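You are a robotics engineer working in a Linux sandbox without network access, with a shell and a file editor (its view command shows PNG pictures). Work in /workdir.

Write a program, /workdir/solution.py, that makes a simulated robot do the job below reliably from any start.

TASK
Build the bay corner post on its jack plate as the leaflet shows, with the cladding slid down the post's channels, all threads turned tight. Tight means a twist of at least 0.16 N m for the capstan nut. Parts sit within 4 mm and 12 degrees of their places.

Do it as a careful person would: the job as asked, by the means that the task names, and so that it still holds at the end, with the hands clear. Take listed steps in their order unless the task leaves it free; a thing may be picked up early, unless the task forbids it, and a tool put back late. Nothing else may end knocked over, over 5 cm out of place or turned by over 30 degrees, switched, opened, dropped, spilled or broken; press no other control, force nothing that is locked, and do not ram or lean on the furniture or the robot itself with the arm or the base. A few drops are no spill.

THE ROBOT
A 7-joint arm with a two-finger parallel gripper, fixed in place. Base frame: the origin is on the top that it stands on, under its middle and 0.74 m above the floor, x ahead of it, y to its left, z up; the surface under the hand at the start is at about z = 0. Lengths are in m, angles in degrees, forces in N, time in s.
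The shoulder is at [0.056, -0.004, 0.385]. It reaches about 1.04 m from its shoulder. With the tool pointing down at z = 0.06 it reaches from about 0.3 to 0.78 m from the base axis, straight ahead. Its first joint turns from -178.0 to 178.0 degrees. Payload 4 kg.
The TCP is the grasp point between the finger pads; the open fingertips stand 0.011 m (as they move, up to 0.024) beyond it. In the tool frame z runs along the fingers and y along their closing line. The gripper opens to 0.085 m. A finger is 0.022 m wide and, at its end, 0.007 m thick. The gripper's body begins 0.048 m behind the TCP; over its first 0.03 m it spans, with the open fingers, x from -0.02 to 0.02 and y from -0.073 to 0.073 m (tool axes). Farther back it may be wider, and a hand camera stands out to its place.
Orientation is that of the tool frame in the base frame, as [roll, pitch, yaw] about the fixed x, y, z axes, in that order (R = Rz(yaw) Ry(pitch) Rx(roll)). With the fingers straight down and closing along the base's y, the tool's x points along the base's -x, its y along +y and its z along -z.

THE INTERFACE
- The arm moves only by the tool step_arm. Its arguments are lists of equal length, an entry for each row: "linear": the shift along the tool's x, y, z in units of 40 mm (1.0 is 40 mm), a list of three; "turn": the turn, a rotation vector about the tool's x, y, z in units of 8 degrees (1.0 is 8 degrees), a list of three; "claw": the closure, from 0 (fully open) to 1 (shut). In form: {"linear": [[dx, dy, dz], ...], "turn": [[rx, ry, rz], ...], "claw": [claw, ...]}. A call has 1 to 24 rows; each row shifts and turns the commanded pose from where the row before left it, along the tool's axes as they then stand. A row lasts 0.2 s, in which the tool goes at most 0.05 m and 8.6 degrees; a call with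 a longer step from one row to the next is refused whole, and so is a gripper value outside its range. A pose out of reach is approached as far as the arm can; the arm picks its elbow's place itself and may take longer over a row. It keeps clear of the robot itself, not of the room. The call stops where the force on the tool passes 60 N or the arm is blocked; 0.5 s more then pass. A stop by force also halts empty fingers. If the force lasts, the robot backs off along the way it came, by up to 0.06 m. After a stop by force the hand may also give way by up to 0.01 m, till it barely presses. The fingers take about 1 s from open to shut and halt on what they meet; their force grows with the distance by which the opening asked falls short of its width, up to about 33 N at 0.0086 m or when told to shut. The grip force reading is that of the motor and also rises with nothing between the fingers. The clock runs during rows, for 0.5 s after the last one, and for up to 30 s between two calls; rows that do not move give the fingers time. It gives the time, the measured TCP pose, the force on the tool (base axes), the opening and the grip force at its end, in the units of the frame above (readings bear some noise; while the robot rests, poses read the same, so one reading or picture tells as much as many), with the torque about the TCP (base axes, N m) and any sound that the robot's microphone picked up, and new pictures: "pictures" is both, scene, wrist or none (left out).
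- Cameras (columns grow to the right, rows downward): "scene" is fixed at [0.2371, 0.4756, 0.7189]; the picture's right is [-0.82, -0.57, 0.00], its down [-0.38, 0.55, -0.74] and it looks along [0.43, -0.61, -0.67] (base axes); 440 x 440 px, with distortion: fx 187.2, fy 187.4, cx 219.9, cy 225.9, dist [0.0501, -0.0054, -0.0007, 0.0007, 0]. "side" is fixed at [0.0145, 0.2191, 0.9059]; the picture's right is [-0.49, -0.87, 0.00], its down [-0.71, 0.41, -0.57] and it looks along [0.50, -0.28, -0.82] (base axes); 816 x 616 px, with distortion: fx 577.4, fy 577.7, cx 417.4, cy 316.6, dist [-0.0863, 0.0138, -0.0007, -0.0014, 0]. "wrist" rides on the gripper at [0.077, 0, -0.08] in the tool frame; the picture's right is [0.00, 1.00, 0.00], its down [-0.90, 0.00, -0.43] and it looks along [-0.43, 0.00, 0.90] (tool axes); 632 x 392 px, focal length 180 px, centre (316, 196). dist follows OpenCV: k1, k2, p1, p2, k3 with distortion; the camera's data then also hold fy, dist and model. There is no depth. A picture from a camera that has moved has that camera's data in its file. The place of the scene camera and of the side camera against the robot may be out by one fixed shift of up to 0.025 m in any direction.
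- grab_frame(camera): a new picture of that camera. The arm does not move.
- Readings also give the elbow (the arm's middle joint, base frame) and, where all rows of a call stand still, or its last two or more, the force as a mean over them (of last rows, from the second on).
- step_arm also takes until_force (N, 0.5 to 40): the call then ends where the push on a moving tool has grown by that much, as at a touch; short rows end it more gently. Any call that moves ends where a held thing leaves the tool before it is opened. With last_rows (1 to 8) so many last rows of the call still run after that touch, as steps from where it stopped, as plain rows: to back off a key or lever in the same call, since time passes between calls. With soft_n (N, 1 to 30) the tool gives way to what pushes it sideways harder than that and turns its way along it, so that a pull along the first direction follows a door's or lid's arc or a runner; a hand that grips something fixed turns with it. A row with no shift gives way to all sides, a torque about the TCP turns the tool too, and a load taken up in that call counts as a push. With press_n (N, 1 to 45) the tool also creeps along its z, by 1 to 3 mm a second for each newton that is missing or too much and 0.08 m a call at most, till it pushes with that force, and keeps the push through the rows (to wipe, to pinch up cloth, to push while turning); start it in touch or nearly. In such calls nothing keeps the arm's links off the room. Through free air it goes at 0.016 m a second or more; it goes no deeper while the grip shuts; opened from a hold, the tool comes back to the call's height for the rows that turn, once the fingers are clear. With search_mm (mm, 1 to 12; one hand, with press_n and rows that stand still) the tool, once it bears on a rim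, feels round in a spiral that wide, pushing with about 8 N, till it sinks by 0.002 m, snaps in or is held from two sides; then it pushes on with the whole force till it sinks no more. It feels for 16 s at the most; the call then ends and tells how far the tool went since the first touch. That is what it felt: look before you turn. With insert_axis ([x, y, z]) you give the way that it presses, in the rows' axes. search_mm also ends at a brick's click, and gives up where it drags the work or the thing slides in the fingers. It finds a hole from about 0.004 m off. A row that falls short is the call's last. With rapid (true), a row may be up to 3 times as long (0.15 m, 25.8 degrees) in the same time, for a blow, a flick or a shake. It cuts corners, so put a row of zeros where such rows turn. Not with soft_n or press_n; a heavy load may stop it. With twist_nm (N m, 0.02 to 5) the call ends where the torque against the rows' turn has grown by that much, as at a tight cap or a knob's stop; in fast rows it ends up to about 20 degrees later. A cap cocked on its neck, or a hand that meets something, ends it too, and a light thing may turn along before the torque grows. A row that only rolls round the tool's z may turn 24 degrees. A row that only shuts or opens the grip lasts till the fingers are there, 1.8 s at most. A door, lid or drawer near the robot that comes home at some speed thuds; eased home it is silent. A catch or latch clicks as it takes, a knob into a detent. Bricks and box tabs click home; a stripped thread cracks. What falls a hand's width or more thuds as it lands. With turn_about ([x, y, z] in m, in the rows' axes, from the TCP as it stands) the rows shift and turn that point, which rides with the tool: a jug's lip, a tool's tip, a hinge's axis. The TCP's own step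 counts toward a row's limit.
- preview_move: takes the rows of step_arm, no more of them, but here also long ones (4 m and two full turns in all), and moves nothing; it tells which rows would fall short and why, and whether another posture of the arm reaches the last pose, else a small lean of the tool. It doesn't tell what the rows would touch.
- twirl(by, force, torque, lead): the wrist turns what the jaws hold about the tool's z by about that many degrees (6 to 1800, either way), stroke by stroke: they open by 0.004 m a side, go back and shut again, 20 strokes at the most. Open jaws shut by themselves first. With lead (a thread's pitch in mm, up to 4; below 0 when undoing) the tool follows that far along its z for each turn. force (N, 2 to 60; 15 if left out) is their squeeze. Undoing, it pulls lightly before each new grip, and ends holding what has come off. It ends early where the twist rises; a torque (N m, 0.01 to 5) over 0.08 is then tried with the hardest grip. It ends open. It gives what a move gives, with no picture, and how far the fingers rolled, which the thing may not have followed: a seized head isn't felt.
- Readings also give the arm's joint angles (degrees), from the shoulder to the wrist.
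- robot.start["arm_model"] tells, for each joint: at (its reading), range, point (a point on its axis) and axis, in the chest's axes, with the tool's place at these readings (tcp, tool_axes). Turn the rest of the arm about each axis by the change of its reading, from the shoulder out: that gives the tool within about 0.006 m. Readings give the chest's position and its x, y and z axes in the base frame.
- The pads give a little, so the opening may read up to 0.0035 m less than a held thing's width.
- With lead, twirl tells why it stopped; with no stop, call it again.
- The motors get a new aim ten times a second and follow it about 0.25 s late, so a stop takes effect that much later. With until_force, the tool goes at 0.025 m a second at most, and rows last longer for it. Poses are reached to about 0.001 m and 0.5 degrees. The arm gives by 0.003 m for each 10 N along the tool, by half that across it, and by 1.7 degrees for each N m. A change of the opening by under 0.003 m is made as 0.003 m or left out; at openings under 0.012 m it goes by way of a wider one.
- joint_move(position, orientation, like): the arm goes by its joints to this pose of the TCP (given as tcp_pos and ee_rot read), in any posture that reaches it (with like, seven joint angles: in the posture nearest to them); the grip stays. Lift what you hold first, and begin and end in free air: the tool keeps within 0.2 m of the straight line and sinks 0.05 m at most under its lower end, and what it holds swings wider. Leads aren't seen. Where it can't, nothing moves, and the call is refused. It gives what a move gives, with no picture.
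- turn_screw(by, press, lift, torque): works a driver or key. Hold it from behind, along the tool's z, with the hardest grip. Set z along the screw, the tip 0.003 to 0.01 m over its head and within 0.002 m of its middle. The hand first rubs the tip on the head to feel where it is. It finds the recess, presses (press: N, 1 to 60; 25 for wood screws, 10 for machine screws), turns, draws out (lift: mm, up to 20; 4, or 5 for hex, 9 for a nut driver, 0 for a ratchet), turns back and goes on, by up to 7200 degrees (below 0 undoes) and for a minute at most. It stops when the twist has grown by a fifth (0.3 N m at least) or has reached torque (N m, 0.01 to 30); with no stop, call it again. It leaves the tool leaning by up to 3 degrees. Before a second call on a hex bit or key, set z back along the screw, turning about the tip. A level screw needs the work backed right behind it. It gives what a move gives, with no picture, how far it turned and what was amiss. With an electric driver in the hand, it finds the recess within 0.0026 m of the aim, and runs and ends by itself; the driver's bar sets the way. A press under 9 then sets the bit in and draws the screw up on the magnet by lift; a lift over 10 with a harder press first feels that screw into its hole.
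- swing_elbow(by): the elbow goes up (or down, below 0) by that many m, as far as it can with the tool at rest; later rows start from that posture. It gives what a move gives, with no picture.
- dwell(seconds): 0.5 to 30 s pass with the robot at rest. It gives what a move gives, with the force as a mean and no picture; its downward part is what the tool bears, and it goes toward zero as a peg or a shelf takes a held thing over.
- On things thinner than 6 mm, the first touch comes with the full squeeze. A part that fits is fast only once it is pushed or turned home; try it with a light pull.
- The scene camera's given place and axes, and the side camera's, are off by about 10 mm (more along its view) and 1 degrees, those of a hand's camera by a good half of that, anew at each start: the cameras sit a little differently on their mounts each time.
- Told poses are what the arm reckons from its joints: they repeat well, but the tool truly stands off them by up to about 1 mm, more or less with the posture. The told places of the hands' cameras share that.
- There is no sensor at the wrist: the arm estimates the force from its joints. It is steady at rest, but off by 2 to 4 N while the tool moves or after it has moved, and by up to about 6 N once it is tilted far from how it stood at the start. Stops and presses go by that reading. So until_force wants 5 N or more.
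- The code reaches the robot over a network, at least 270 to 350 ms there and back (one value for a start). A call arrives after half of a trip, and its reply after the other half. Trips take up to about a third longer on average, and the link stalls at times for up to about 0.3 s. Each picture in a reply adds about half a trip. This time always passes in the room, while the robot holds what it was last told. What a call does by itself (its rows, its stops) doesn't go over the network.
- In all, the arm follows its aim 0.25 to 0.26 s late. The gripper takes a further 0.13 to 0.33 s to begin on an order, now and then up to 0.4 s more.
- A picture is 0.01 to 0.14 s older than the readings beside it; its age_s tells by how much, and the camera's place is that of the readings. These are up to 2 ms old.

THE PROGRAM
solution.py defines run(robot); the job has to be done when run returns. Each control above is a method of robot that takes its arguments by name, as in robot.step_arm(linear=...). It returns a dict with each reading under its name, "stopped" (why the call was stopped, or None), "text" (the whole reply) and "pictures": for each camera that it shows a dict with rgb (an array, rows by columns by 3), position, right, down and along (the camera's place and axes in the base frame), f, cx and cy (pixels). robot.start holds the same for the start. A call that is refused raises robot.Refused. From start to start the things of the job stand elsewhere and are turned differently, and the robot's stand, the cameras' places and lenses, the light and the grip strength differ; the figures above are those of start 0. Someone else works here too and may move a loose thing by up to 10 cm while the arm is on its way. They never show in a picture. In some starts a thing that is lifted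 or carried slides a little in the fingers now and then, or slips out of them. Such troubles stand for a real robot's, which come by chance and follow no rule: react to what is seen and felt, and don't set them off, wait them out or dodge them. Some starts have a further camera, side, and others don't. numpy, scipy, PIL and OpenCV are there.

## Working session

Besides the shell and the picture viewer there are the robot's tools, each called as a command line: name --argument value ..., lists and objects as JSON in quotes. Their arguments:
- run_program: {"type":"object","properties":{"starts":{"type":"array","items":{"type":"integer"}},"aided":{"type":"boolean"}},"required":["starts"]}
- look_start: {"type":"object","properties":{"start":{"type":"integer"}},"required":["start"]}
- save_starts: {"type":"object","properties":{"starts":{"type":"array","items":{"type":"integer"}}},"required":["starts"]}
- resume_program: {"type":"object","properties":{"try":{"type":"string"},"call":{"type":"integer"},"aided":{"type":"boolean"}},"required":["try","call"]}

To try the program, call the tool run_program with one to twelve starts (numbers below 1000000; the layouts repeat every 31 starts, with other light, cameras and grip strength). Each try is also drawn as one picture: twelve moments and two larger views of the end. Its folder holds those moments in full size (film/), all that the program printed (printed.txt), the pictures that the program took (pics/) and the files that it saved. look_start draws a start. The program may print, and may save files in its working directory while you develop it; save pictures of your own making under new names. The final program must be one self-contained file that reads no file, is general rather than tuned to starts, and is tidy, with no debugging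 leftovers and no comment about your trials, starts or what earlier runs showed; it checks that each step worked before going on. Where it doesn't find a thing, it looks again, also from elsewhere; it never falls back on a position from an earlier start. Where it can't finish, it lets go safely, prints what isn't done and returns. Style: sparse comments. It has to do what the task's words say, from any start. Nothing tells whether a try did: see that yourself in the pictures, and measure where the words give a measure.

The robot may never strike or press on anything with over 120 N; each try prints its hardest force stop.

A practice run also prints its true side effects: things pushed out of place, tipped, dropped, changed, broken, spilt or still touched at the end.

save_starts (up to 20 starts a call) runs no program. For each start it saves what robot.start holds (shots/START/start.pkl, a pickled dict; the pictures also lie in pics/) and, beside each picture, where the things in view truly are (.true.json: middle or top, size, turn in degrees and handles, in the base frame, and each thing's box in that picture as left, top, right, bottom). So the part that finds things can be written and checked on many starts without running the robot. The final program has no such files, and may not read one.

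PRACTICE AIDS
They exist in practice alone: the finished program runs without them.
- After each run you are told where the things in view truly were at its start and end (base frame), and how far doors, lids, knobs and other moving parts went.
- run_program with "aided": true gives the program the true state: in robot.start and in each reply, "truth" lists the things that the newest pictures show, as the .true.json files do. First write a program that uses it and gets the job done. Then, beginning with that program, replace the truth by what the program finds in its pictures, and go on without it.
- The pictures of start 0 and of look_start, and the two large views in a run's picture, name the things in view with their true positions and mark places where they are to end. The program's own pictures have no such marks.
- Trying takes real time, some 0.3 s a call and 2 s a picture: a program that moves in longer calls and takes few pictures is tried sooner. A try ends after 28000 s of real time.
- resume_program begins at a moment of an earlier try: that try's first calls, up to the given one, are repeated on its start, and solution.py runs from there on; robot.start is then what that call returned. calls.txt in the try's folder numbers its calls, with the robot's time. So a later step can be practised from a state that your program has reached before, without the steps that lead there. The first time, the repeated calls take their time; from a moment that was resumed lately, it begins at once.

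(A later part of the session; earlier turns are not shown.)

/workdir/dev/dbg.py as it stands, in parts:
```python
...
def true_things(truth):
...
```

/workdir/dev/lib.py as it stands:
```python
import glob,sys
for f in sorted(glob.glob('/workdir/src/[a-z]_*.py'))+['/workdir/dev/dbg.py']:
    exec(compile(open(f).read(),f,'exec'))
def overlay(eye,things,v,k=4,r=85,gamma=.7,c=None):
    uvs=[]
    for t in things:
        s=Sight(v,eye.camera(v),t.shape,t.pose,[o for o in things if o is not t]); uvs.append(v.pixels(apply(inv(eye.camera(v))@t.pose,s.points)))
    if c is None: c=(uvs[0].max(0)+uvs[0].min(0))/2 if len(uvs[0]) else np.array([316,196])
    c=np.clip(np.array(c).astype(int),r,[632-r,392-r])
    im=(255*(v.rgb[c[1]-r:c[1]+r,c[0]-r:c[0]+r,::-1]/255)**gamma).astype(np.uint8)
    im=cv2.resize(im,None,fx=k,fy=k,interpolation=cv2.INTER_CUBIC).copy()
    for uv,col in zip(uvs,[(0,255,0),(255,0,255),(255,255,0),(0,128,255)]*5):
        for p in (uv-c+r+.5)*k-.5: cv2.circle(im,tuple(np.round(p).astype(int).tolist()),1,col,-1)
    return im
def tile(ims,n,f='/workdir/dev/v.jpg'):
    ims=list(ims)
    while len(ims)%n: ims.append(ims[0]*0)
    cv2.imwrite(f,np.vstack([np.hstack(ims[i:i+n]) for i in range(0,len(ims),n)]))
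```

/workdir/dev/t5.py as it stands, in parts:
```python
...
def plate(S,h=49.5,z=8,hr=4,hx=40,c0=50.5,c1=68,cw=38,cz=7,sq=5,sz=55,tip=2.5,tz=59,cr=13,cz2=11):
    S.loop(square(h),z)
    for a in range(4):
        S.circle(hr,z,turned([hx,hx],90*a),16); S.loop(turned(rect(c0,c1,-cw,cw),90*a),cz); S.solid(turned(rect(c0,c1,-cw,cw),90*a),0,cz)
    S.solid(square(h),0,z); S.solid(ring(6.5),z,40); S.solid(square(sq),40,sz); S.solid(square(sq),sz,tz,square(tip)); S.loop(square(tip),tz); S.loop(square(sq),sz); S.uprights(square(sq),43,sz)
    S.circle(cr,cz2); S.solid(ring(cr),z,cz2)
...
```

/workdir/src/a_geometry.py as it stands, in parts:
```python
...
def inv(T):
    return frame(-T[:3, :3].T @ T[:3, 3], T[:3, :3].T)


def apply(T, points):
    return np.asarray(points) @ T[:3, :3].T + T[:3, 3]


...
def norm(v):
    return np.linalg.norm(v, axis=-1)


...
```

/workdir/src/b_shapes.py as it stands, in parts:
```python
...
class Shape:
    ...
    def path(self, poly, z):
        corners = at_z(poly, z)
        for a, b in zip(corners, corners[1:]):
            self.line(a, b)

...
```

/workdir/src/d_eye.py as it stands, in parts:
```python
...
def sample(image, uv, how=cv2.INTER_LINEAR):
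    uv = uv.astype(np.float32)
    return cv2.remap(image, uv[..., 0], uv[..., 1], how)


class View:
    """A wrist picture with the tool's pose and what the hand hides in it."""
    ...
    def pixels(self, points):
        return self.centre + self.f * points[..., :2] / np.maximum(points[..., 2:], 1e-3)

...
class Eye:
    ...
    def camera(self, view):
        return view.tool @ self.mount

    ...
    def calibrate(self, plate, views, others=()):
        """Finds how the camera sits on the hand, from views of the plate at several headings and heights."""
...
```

View /workdir/dev/v.jpg

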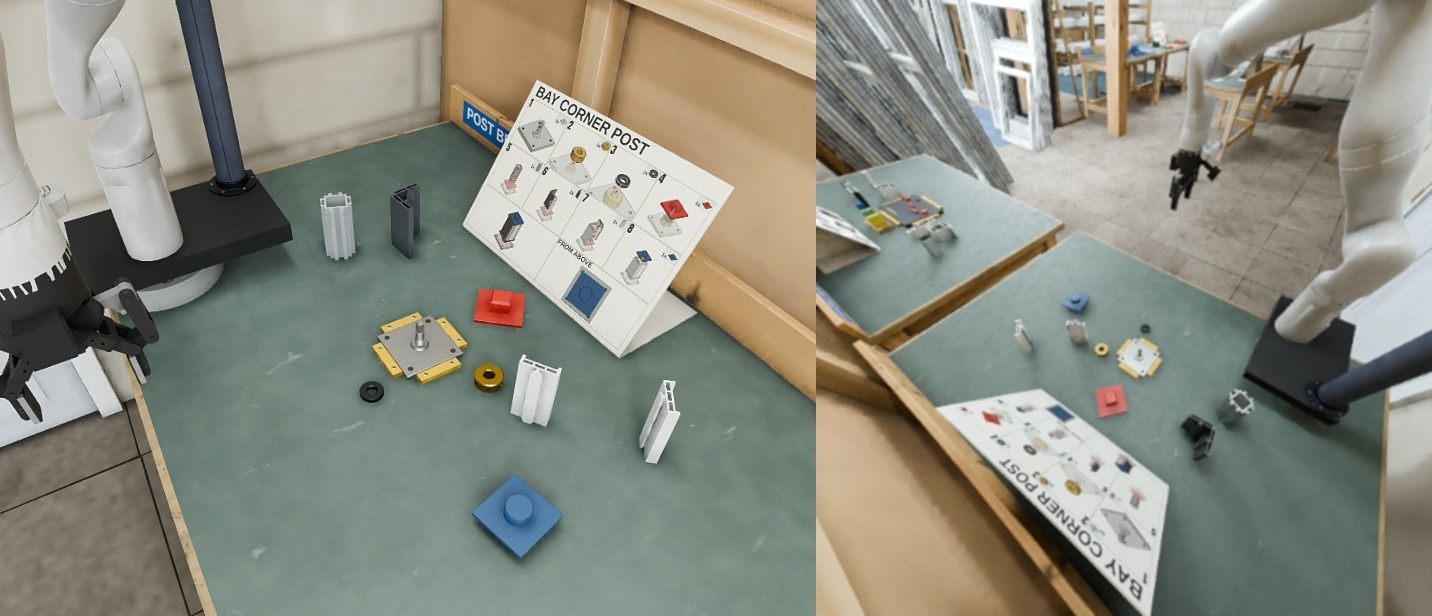

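```bash
cd /workdir/dev; cat > data.py <<'E'
from lib import *
import os
def load(d):
    "views of a survey run with calibrated eye and true things"
    L=pickle.load(open(d+'/log.pkl','rb')); V=[]; gap=.085; th=[]; first=None
    for i,(k,kw,o) in enumerate(L):
        if isinstance(o,str): continue
        gap=o.get('finger_gap',gap)
        if k=='grab_frame': V.append((o['pictures']['wrist'],gap,o['truth']))
        if len(V)<=13:
            for t in true_things(o.get('truth',[])):
                if not any(x.kind==t.kind and norm(x.middle-t.middle)<.12*(t.kind!='adaptor')+.02 for x in th): th.append(t)
    return L,V,th
RUNS=sorted(glob.glob('/workdir/runs/01[234]_start*'))
def calib(d,V,th):
    f=d+'/mount.pkl'; e=Eye(); plate=[t for t in th if t.kind=='plate'][0]
    if os.path.exists(f): e.mount,plate.pose=pickle.load(open(f,'rb'))
    else:
        ok=e.calibrate(plate,[View(*v[:2]) for v in V[3:8]]); print(d[-8:],ok,e.last[0][:9],e.last[1:]); pickle.dump((e.mount,plate.pose),open(f,'wb'))
    return e
E
cat > t14.py <<'E'
from data import *
S={}
for d in RUNS:
    L,V,th=load(d)
    if len(V)<8: continue
    e=calib(d,V,th); plate=[t for t in th if t.kind=='plate'][0]
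    for p,g,_ in V[:13]:
        v=View(p,g); C=e.camera(v)
        X,Y=np.meshgrid(np.arange(-.5,.5,.02),np.arange(-.3,.22,.02)); P=apply(plate.pose,np.stack([X,Y,0*X],-1).reshape(-1,3))
        uv=v.pixels(apply(inv(C),P)); ok=np.all((uv>2)&(uv<[629,235]),1)
        lg=np.log(v.rgb+8); ref=np.median(sample(lg,uv[ok][None])[0],0)
        for t in th+[None]:
            if t is None: px=sample(lg,uv[ok][None])[0]; k='table'
            else:
                k=t.kind
                m=np.zeros(v.rgb.shape[:2],np.uint8); c=v.pixels(apply(inv(C),t.corners))
                if not np.all((c>0)&(c<[631,235])) or k=='leaflet': continue
                cv2.fillConvexPoly(m,cv2.convexHull(c.round().astype(np.int32)),1); px=lg[cv2.erode(m,np.ones((3,3)))>0]
            if len(px): S.setdefault(k,[]).append(px[np.random.randint(0,len(px),60)]-ref)
ims=[]
for k,s in S.items():
    s=np.concatenate(s); u,w,l=s[:,0]-s[:,1],s[:,2]-s[:,1],s.mean(1)
    im=np.zeros((400,200,3),np.uint8)
    for j,(a,b,rb) in enumerate(((u,w,1),(u,l,1.5))):
        H=np.histogram2d(-b,a,200,[[-rb,rb],[-.5,1.5]])[0]; im[j*200:j*200+200]=(255*np.clip(np.log1p(H)/3,0,1))[...,None]
        im[j*200+100,::4]=(0,0,255); im[j*200:j*200+200:4,50]=(0,0,255); im[j*200:j*200+200:4,70]=(0,255,0)
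    cv2.putText(im,k,(100,15),0,.5,(0,255,255)); ims.append(cv2.resize(im,None,fx=2,fy=2,interpolation=0))
    print(k,'u',np.percentile(u,[10,50,90]),'w',np.percentile(w,[10,50,90]),'l',np.percentile(l,[10,50,90]))
tile(ims,5)
E
python3 t14.py
```

```text
2_start0 True [ 6.58 -0.15  4.34  0.15  0.05  0.32  0.13  0.04  0.01] (np.float64(-0.48270028826828193), np.float64(0.8374652769470674))
2_start1 True [-4.01  1.85 -1.81  0.28 -0.09  0.27  1.05  0.6  -0.03] (np.float64(-0.3455283605200994), np.float64(0.7924325849834994))
_start10 True [-0.95 -4.39 12.66  0.51 -0.46  0.01  2.17  0.91 -0.06] (np.float64(-0.25165429702250486), np.float64(0.7740572033701923))
_start11 True [ 1.1  -4.79  1.31  0.59 -0.19 -0.34 -0.37 -0.44 -0.01] (np.float64(-0.5500370284400644), np.float64(0.8027960118643879))
2_start2 True [ 5.47 -1.45  5.1  -0.03 -0.04 -0.08  0.02  0.38  0.  ] (np.float64(-0.2360388538828306), np.float64(0.790522586421075))
2_start3 True [-2.2  -1.68 -2.59  0.1   0.34  0.23 -0.2  -1.5  -0.23] (np.float64(-0.4193494096023175), np.float64(0.7947675531257109))
2_start4 True [ 3.34 -2.55  1.06 -0.03 -0.06 -0.22 -0.67  0.58  0.01] (np.float64(-0.44735170710720146), np.float64(0.8025657817553139))
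2_start5 True [ 1.81  1.66  0.25  0.34  0.64  0.39  1.09  0.33 -0.08] (np.float64(-0.20327421991164263), np.float64(0.7432811420396573))
2_start6 True [-2.03 -1.64  9.85  0.07  0.01 -0.56  0.44  0.16  0.09] (np.float64(-0.43311082839335446), np.float64(0.7931996172657848))
2_start8 True [ 3.86 -4.22  1.52  0.21 -0.46  0.02 -1.16  0.12 -0.12] (np.float64(-0.4147568893876726), np.float64(0.7948143828592963))
_start12 True [-7.87 -0.88 -7.11 -0.12  0.19 -0.41 -0.6   0.51  0.1 ] (np.float64(-0.4289600119970223), np.float64(0.8214235511659949))
_start13 True [-0.46 -7.67 -5.07 -0.08  0.14 -0.05 -0.49  1.18 -0.38] (np.float64(-0.3300029405706441), np.float64(0.7262904254254987))
_start14 True [ 6.61 -1.56 -2.56  0.22 -0.94  0.27 -0.01 -0.29  0.02] (np.float64(-0.5547586072477747), np.float64(0.8359417327185412))
_start15 True [ 4.11  5.73  1.51 -0.56  0.21 -0.07 -0.34 -0.53 -0.17] (np.float64(-0.4731763265678136), np.float64(0.8163265578112551))
_start17 True [-0.51 -6.61 -9.27 -0.25 -0.33 -0.13  0.46  0.65 -0.12] (np.float64(-0.3747876634004648), np.float64(0.8042501631821795))
_start18 True [-5.77 -4.75 -2.36  0.48 -0.5   0.53  0.26 -0.13 -0.2 ] (np.float64(-0.3583884898067069), np.float64(0.7931732020321702))
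_start19 True [-3.72  5.98  0.03 -0.3  -0.14  0.12  1.11 -0.23  0.03] (np.float64(-0.30342123495829243), np.float64(0.8121859553065393))
_start20 True [-2.02  2.6   1.19  0.32 -0.07 -0.25  0.2   0.11 -0.05] (np.float64(-0.2732907376018222), np.float64(0.7925064473397728))
_start21 True [-2.32 -0.44 -5.87  0.35 -0.16  0.17  1.46  0.13  0.02] (np.float64(-0.5637812400097785), np.float64(0.8358736702811511))
_start22 True [-8.   -2.9  12.68  0.05  0.43  0.01  1.01  0.39  0.05] (np.float64(-0.5531137027097383), np.float64(0.8186418575657591))
_start28 True [-2.41 -1.37  0.34 -0.08  0.02  0.02  0.13 -0.26  0.  ] (np.float64(-0.5770680793049787), np.float64(0.8231080119703788))
_start29 True [-5.6   0.23  2.89  0.91 -0.17  0.71 -0.3  -0.3   0.07] (np.float64(-0.5929447980047958), np.float64(0.8281143943935105))
washer u [0.   0.04 0.08] w [0.03 0.08 0.11] l [-0.94 -0.48 -0.14]
foot u [0.64 0.95 1.28] w [-0.29 -0.1  -0.02] l [-0.57 -0.15  0.1 ]
post u [0.03 0.07 0.11] w [0.   0.04 0.07] l [-0.61  0.03  0.51]
adaptor u [0.06 0.09 0.12] w [-0.02  0.02  0.06] l [-0.17  0.25  0.53]
cover u [-0.02  0.04  0.09] w [-0.01  0.04  0.08] l [-1.26 -0.53 -0.11]
nut u [0.14 0.24 0.36] w [-1.18 -0.41 -0.09] l [-1.17  0.08  0.54]
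plate u [0.06 0.1  0.26] w [-0.41  0.04  0.08] l [0.06 0.44 0.68]
table u [-0.03  0.    0.09] w [-0.02  0.    0.04] l [-0.32 -0.    0.18]
head u [-0.25 -0.12 -0.07] w [0.2  0.25 0.34] l [-0.28  0.04  0.17]
```

View /workdir/dev/v.jpg

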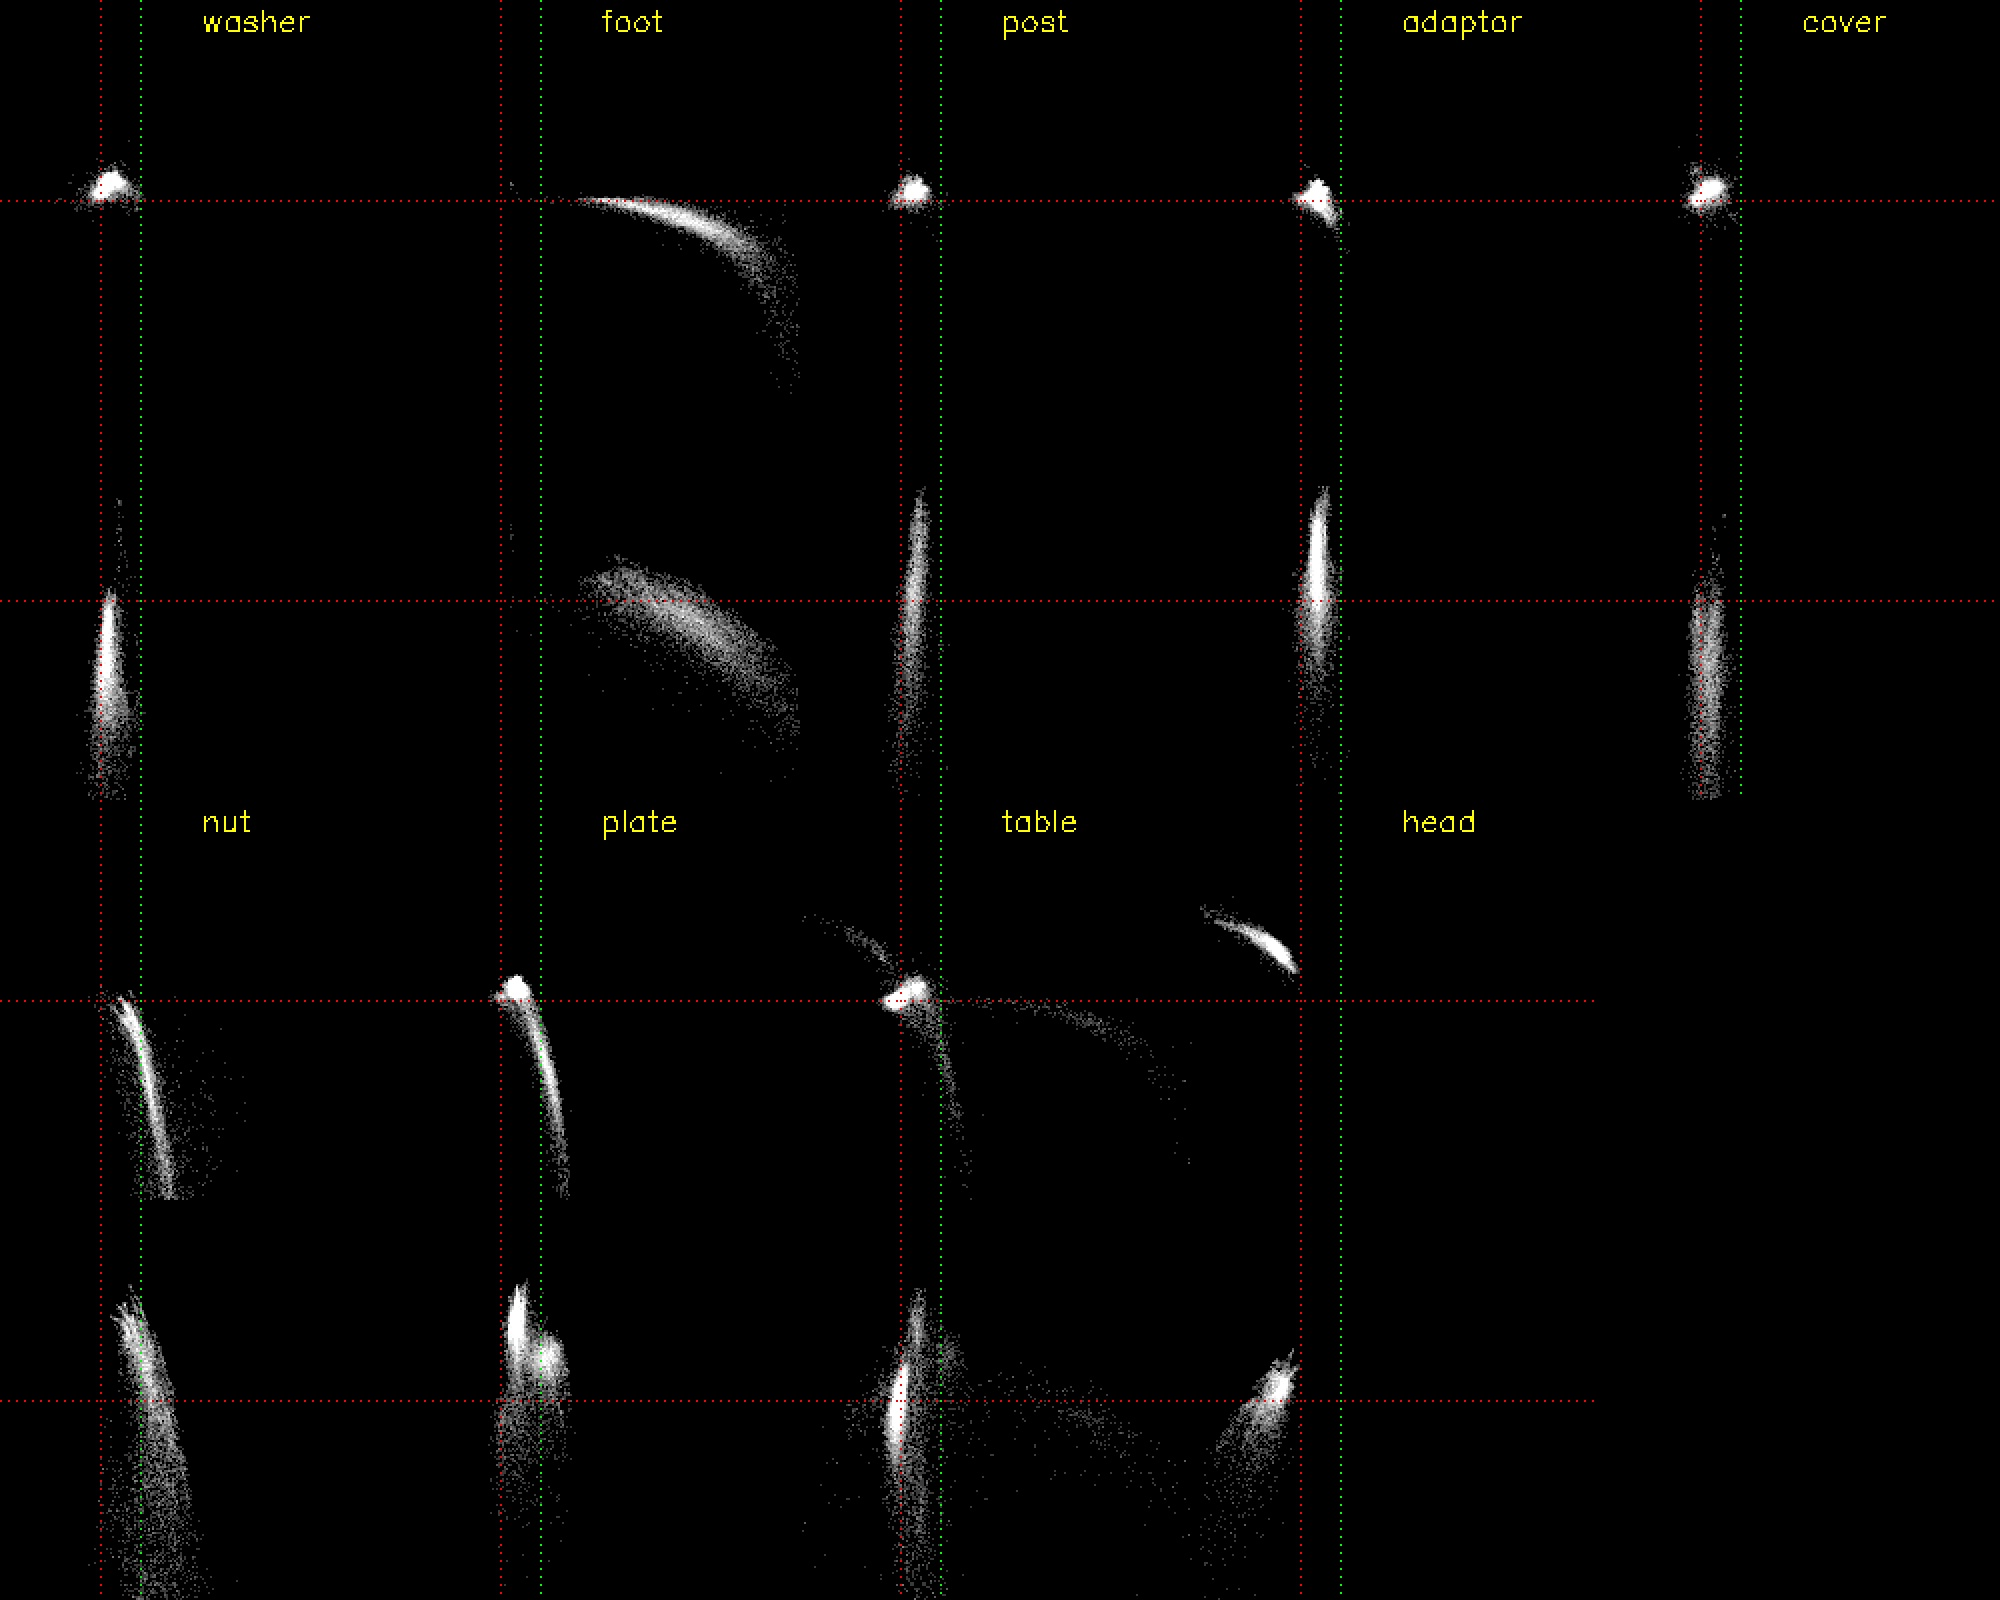

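```bash
cd /workdir; ls -la src dev; wc -l src/*.py; cat src/a_geometry.py src/b_shapes.py
```

```text
dev:
total 13464
drwxr-xr-x 2 agent agent    4096 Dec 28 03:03 .
drwxr-xr-x 8 agent agent    4096 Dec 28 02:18 ..
-rw-r--r-- 1 agent agent     278 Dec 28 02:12 D3.pkl
-rw-r--r-- 1 agent agent     278 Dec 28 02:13 M3.pkl
-rw-r--r-- 1 agent agent    1909 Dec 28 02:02 base.py
-rwxr-xr-x 1 agent agent     214 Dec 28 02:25 build.sh
-rw-r--r-- 1 agent agent     986 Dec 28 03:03 data.py
-rw-r--r-- 1 agent agent    1675 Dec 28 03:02 dbg.py
lrwxrwxrwx 1 agent agent       1 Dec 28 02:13 dev -> .
-rw-r--r-- 1 agent agent    1134 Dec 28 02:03 e1.py
-rw-r--r-- 1 agent agent    2051 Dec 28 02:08 e2.py
-rw-r--r-- 1 agent agent     667 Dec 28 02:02 geo.py
-rw-r--r-- 1 agent agent    1458 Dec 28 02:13 gfit.py
-rw-r--r-- 1 agent agent    5822 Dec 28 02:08 kin.py
-rw-r--r-- 1 agent agent   47430 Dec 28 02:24 lay.pkl
-rw-r--r-- 1 agent agent    1048 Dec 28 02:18 lib.py
-rw-r--r-- 1 agent agent  562707 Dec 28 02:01 m_scene0.jpg
-rw-r--r-- 1 agent agent  548200 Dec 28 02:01 m_scene1.jpg
-rw-r--r-- 1 agent agent  555885 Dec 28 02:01 m_scene2.jpg
-rw-r--r-- 1 agent agent  584161 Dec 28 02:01 m_scene3.jpg
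-rw-r--r-- 1 agent agent 1189793 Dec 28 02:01 m_side0.jpg
-rw-r--r-- 1 agent agent 1259819 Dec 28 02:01 m_side1.jpg
-rw-r--r-- 1 agent agent 1272617 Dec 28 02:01 m_side2.jpg
-rw-r--r-- 1 agent agent 1227216 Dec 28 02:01 m_side3.jpg
-rw-r--r-- 1 agent agent  610589 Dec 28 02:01 m_wrist0.jpg
-rw-r--r-- 1 agent agent  658975 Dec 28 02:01 m_wrist1.jpg
-rw-r--r-- 1 agent agent  640281 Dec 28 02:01 m_wrist2.jpg
-rw-r--r-- 1 agent agent  663911 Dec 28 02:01 m_wrist3.jpg
-rw-r--r-- 1 agent agent     567 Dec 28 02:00 ov.py
-rw-r--r-- 1 agent agent   35384 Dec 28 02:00 ov.txt
-rw-r--r-- 1 agent agent    1015 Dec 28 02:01 ov2.py
-rw-r--r-- 1 agent agent    1213 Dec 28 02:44 replay.py
lrwxrwxrwx 1 agent agent       7 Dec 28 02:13 runs -> ../runs
-rw-r--r-- 1 agent agent    1991 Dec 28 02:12 t1.py
-rw-r--r-- 1 agent agent    1090 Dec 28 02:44 t10.py
-rw-r--r-- 1 agent agent     206 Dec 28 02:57 t11.py
-rw-r--r-- 1 agent agent     735 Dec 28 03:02 t12.py
-rw-r--r-- 1 agent agent    1110 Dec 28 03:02 t13.py
-rw-r--r-- 1 agent agent    1648 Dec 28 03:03 t14.py
-rw-r--r-- 1 agent agent     581 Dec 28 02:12 t2.py
-rw-r--r-- 1 agent agent    1575 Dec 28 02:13 t3.py
-rw-r--r-- 1 agent agent     806 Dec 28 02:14 t4.py
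-rw-r--r-- 1 agent agent    5168 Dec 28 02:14 t5.py
-rw-r--r-- 1 agent agent    1067 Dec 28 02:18 t6.py
-rw-r--r-- 1 agent agent    1550 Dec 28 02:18 t7.py
-rw-r--r-- 1 agent agent     743 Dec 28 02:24 t8.py
-rw-r--r-- 1 agent agent     351 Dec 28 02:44 t9.py
-rw-r--r-- 1 agent agent  385813 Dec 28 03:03 v.jpg
-rw-r--r-- 1 agent agent 3357641 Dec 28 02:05 v.png
-rw-r--r-- 1 agent agent    4861 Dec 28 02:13 vis.py
-rw-r--r-- 1 agent agent    2230 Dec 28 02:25 x1.py
-rw-r--r-- 1 agent agent    1143 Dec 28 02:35 x2.py
-rw-r--r-- 1 agent agent    1919 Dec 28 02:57 x3.py

src:
total 64
drwxr-xr-x 2 agent agent 4096 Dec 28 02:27 .
drwxr-xr-x 8 agent agent 4096 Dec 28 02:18 ..
-rw-r--r-- 1 agent agent 2841 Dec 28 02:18 a_geometry.py
-rw-r--r-- 1 agent agent 8931 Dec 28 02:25 b_shapes.py
-rw-r--r-- 1 agent agent 4679 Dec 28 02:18 c_arm.py
-rw-r--r-- 1 agent agent 9224 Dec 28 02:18 d_eye.py
-rw-r--r-- 1 agent agent 4396 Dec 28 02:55 e_mover.py
-rw-r--r-- 1 agent agent 8834 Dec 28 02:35 g_job.py
  123 src/a_geometry.py
  242 src/b_shapes.py
   96 src/c_arm.py
  183 src/d_eye.py
   96 src/e_mover.py
  191 src/g_job.py
  931 total
"""Builds the bay corner post on its jack plate: nut, washer, foot, post, cover, adaptors, head.

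Everything is located with the wrist camera, by fitting edge models of the parts to its pictures.
Poses are 4x4 matrices in metres; angles are in degrees.
"""
import itertools
from functools import lru_cache

import cv2
import numpy as np
from scipy.spatial import ConvexHull
from scipy.spatial.transform import Rotation

MM = 0.001
UP = np.array([0.0, 0.0, 1.0])
FLIP = np.diag([1.0, -1.0, -1.0])


class Trouble(Exception):
    pass


# ---------------------------------------------------------------- geometry

def rot(degrees):
    return cv2.Rodrigues(np.radians(np.asarray(degrees, float)))[0]


def rotvec(R):
    return np.degrees(Rotation.from_matrix(R).as_rotvec())


def rot_z(degrees):
    return rot([0, 0, degrees])


def frame(p=(0, 0, 0), R=np.eye(3)):
    T = np.eye(4)
    T[:3, :3], T[:3, 3] = R, p
    return T


def inv(T):
    return frame(-T[:3, :3].T @ T[:3, 3], T[:3, :3].T)


def apply(T, points):
    return np.asarray(points) @ T[:3, :3].T + T[:3, 3]


def shifted(T, by):
    return frame(by) @ T


def raised(T, by):
    return shifted(T, UP * by)


def spun(T, degrees):
    return T @ frame(R=rot_z(degrees))


def nudge(x):
    """A small motion from three shifts in mm and three turns in degrees."""
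    return frame(np.asarray(x[:3]) * MM, rot(x[3:6]))


def norm(v):
    return np.linalg.norm(v, axis=-1)


def wrap(degrees, period=360.0):
    return (degrees + period / 2) % period - period / 2


def polar(r, degrees, z=0.0):
    return np.array([r * np.cos(np.radians(degrees)), r * np.sin(np.radians(degrees)), z])


def bearing(v):
    return np.degrees(np.arctan2(v[1], v[0]))


def tilt(T):
    return np.degrees(np.arccos(np.clip(T[2, 2], -1, 1)))


def apart(A, B):
    return norm(A[:3, 3] - B[:3, 3]), norm(rotvec(A[:3, :3].T @ B[:3, :3]))


def between(A, B, step, turn=8.0):
    """Poses on the straight way from A to B, without A."""
    shift, spin = B[:3, 3] - A[:3, 3], rotvec(A[:3, :3].T @ B[:3, :3])
    n = int(max(1, np.ceil(norm(shift) / step), np.ceil(norm(spin) / turn)))
    return [frame(A[:3, 3] + s * shift, A[:3, :3] @ rot(s * spin)) for s in np.arange(1, n + 1) / n]


def hand_pose(p, heading, lean=0.0):
    """Fingers down, the camera's side towards heading, the fingers leaning that way."""
    return frame(p, rot_z(heading) @ rot([0, -lean, 0]) @ FLIP)


def rect(x0, x1, y0, y1):
    return np.array([[x0, y0], [x1, y0], [x1, y1], [x0, y1]], float)


def square(half):
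    return rect(-half, half, -half, half)


def disc(r, n=16):
    return np.array([polar(r, a)[:2] for a in np.arange(n) * 360 / n])


def at_z(poly, z):
    return np.c_[poly, np.full(len(poly), float(z))]


def turned(poly, degrees):
    return np.asarray(poly, float) @ rot_z(degrees)[:2, :2].T


# ---------------------------------------------------------------- shapes

class Shape:
    """Edges to look for, and convex solids that hide and block. Built in mm, kept in m."""

    def __init__(self, spacing=1.5):
        self.spacing = spacing
        self.points, self.tangents = np.zeros((0, 3)), np.zeros((0, 3))
        self.solids, self.corners, self.skin = [], np.zeros((0, 3)), np.zeros((0, 3))

    def add(self, points, tangents):
        self.points = np.r_[self.points, points * MM]
        self.tangents = np.r_[self.tangents, np.broadcast_to(tangents, points.shape)]

    def line(self, a, b, sparse=1.0):
        a, b = np.array(a, float), np.array(b, float)
        length = norm(b - a) - 1.6
        if length > 0:
            n = max(1, round(length / self.spacing / sparse))
            way = (b - a) / norm(b - a)
            self.add(a + np.outer(0.8 + (np.arange(n) + 0.5) / n * length, way), way)

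    def path(self, poly, z):
        corners = at_z(poly, z)
        for a, b in zip(corners, corners[1:]):
            self.line(a, b)

    def loop(self, poly, z):
        self.path(np.r_[poly, poly[:1]], z)

    def circle(self, r, z, centre=(0, 0)):
        rim = disc(1, max(12, int(2 * np.pi * r / self.spacing)))
        self.add(at_z(rim * r + centre, z), at_z(turned(rim, 90), 0))

    def uprights(self, poly, z0, z1):
        for x, y in poly:
            self.line([x, y, z0], [x, y, z1], sparse=2.5)

    def solid(self, poly, z0, z1, top=None):
        self.hull(np.r_[at_z(poly, z0), at_z(poly if top is None else top, z1)])

    def hull(self, corners):
        corners = np.asarray(corners) * MM
        hull = ConvexHull(corners)
        self.solids.append(np.unique(hull.equations.round(7), axis=0))
        self.corners = np.r_[self.corners, corners]
        self.middle = (self.corners.min(0) + self.corners.max(0)) / 2
        self.radius = norm(self.corners - self.middle).max()
        sides = {tuple(sorted(pair)) for face in hull.simplices for pair in itertools.combinations(face, 2)}
        skin = np.concatenate([np.linspace(corners[i], corners[j], 2 + int(norm(corners[i] - corners[j]) / 0.012))
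                               for i, j in sides])
        self.skin = np.r_[self.skin, skin[np.unique(np.round(skin / 0.004), axis=0, return_index=True)[1]]]

    def distance(self, points):
        """A lower bound of each point's distance from the solids; negative inside."""
        return np.min([(points @ s[:, :3].T + s[:, 3]).max(1) for s in self.solids], axis=0)

    def hides(self, points, eye, grow=-0.0001):
        hidden = np.zeros(len(points), bool)
        for s in self.solids:
            a = points @ s[:, :3].T + s[:, 3] - grow
            b = s[:, :3] @ eye + s[:, 3] - grow
            t = a / np.where(np.abs(a - b) < 1e-12, 1e-12, a - b)
            enter = np.where(a > 0, np.where(b > 0, 2, t), 0).max(1)
            leave = np.where((a <= 0) & (b > 0), t, 1).min(1)
            hidden |= enter < leave
        return hidden


def plate_shape():
    s = Shape(2.0)
    s.loop(square(49.8), 7.7)
    s.solid(square(50), 0, 7.7)
    for side in range(0, 360, 90):
        s.circle(4, 8, turned([39, 39], side))
        s.path(turned([[52, -35.5], [67.5, -35.5], [67.5, 35.5], [52, 35.5]], side), 7)
        s.solid(turned(rect(50.5, 67.5, -35.5, 35.5), side), 0, 7)
    s.solid(disc(7, 8), 8, 59)
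    return s


def nut_shape():
    s = Shape()
    for r, z in ((22, 16.2), (22, 1.5), (9.7, 18), (7.8, 16.2)):
        s.circle(r, z)
    s.solid(disc(22, 24), 1.5, 16.2)
    return s


def washer_shape():
    s = Shape()
    for r, z in ((18, 7.3), (18, 0.7), (8.5, 7.7)):
        s.circle(r, z)
    s.solid(disc(18, 24), 0.7, 7.3)
    return s


def foot_shape():
    s = Shape()
    for half, z in ((40, 0), (40, 5), (16.5, 25), (13.5, 30)):
        s.loop(square(half), z)
    s.solid(square(40), 0, 5)
    s.solid(square(16.5), 5, 25)
    s.solid(square(16.5), 25, 30, square(13.5))
    return s


def head_shape():
    s = Shape()
    s.loop(square(40), 18)
    s.loop(square(40), 23)
    s.circle(16.8, 39.7)
    s.solid(square(16.5), 0, 18)
    s.solid(square(40), 18, 23)
    s.solid(disc(16.8), 23, 39.7)
    return s


def post_shape():
    s = Shape()
    half = [[20, 9], [24.5, 9], [24.5, 5], [27, 5], [27, 12], [20, 12], [20, 20]]
    face = np.r_[np.multiply(half[::-1], [1, -1]), half]
    s.loop(square(17), 110)
    s.solid(square(20), 0, 110)
    for side in range(0, 360, 90):
        s.path(turned(face, side), 110)
        s.path(turned(face, side), 0)
        s.uprights(turned([[27, 12], [27, -12], [27, 5], [27, -5], [20, 20]], side), 0, 110)
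        for sign in (1, -1):
            s.solid(turned(rect(20, 27, 9 * sign, 12 * sign), side), 0, 110)
            s.solid(turned(rect(24.5, 27, 5 * sign, 9 * sign), side), 0, 110)
    return s


def add_rib(s, side):
    """The T-rib of a cladding part, tapered at both ends; the frame is the post's."""
    tip = turned([[27.5, 2], [23, 2], [23, 5], [21.5, 5], [21.5, -5], [23, -5], [23, -2], [27.5, -2]], side)
    s.path(tip, 110)
    s.path(tip, 0)
    s.uprights(turned([[20.6, 8.4], [20.6, -8.4]], side), 6, 104)
    end, full = turned(rect(21.5, 23, -5, 5), side), turned(rect(20.6, 23.9, -8.4, 8.4), side)
    s.hull(np.r_[at_z(end, 0), at_z(full, 6), at_z(full, 104), at_z(end, 110)])
    s.solid(turned(rect(23, 27.5, -2, 2), side), 0, 110)


def adaptor_shape():
    s = Shape()
    half = [[27.5, 2], [27.5, 27], [43, 27], [43, 23.5], [37.5, 23.5]]
    for z in (0, 110):
        s.path(np.r_[half, np.multiply(half[::-1], [1, -1])], z)
        for y0, y1 in ((-23.3, -9.7), (-6.9, 6.9), (9.7, 23.3)):
            s.loop(rect(30.2, 34.8, y0, y1), z)
    s.uprights(rect(27.5, 43, -27, 27), 0, 110)
    s.solid(rect(27.5, 37.5, -27, 27), 0, 110)
    s.solid(rect(37.5, 43, 23.5, 27), 0, 110)
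    s.solid(rect(37.5, 43, -27, -23.5), 0, 110)
    add_rib(s, 0)
    return s


def cover_shape():
    s = Shape()
    for side, mirror in ((0, np.eye(2)), (90, np.eye(2)[::-1])):
        for z in (0, 110):
            s.path([[27.5, 27.5], [27.5, 2]] @ mirror, z)
            s.path([[27.5, -2], [27.5, -27], [37.5, -27], [37.5, 27.5]] @ mirror, z)
            s.loop(rect(30, 35, -24.2, 0) @ mirror, z)
            s.loop(rect(30, 35, 2.5, 26.5) @ mirror, z)
        s.uprights([[27.5, -27], [37.5, -27]] @ mirror, 0, 110)
        s.solid(rect(27.5, 37.5, -27, 27.5) @ mirror, 0, 110)
        add_rib(s, side)
    s.solid(np.r_[[[0, 0]], disc(10)[:5]] + 27.5, 0, 110)
    return s


def leaflet_shape():
    s = Shape(6.0)
    face = [[-210, 0, 4], [210, 0, 4], [210, 150, 264], [-210, 150, 264]]
    for a, b in zip(face, face[1:] + face[:1]):
        s.line(a, b)
    s.hull(face + [[x, y, 0] for x in (-210, 210) for y in (0, 193)])
    return s


def finger_reach(gap):
    """How far the fingertips stand beyond the TCP at this opening."""
    return 0.011 + np.sqrt(0.0571**2 - (gap / 2 - 0.005) ** 2) - np.sqrt(0.0571**2 - 0.0375**2)


@lru_cache(None)
def hand_shape(gap_mm, with_camera=True):
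    s = Shape()
    y, tip = gap_mm / 2, finger_reach(gap_mm * MM) / MM
    for sign in (1, -1):
        s.solid(rect(-11, 11, sign * y, sign * (y + 9)), tip - 38, tip, rect(-11, 11, sign * y, sign * (y + 7)))
        s.solid(rect(-20, 20, sign * 5, sign * max(y + 33, 62)), -100, tip - 36,
                rect(-20, 20, sign * (y + 1), sign * (y + 33)))
    s.solid(rect(-20, 20, -45, 45), -90, -48)
    s.solid(disc(44, 10), -200, -82)
    s.solid(rect(-60, -35, -20, 20), -132, -82)
    if with_camera:
        s.solid(rect(40, 102, -18, 18), -128, -80)
        s.solid(rect(30, 80, -48, 48), -185, -132)
    return s


def stand_shape():
    s = Shape()
    s.solid(rect(-100, 142, -137, 232), 0, 105)
    s.solid(disc(85, 12) + [56, -4], 105, 470)
    s.solid(disc(60, 8) + [-60, 160], 105, 900)
    return s


SHAPES = {"stand": stand_shape(), "plate": plate_shape(), "nut": nut_shape(), "washer": washer_shape(), "foot": foot_shape(),
          "post": post_shape(), "cover": cover_shape(), "adaptor": adaptor_shape(), "head": head_shape(),
          "leaflet": leaflet_shape()}
PERIOD = {"plate": 90, "nut": 0, "washer": 0, "foot": 90, "post": 90, "cover": 360, "adaptor": 360, "head": 90,
          "leaflet": 360}


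class Thing:
    def __init__(self, kind, pose):
        self.kind, self.pose = kind, pose
        self.shape = SHAPES[kind]

    @property
    def middle(self):
        return apply(self.pose, self.shape.middle)

    @property
    def corners(self):
        return apply(self.pose, self.shape.corners)

    def distance(self, shape, pose):
        T = inv(self.pose) @ pose
        rough = norm(apply(T, shape.middle) - self.shape.middle) - shape.radius - self.shape.radius
        if rough > 0.05:
            return rough
        return min(self.shape.distance(apply(T, shape.skin)).min(), shape.distance(apply(inv(T), self.shape.skin)).min())
```

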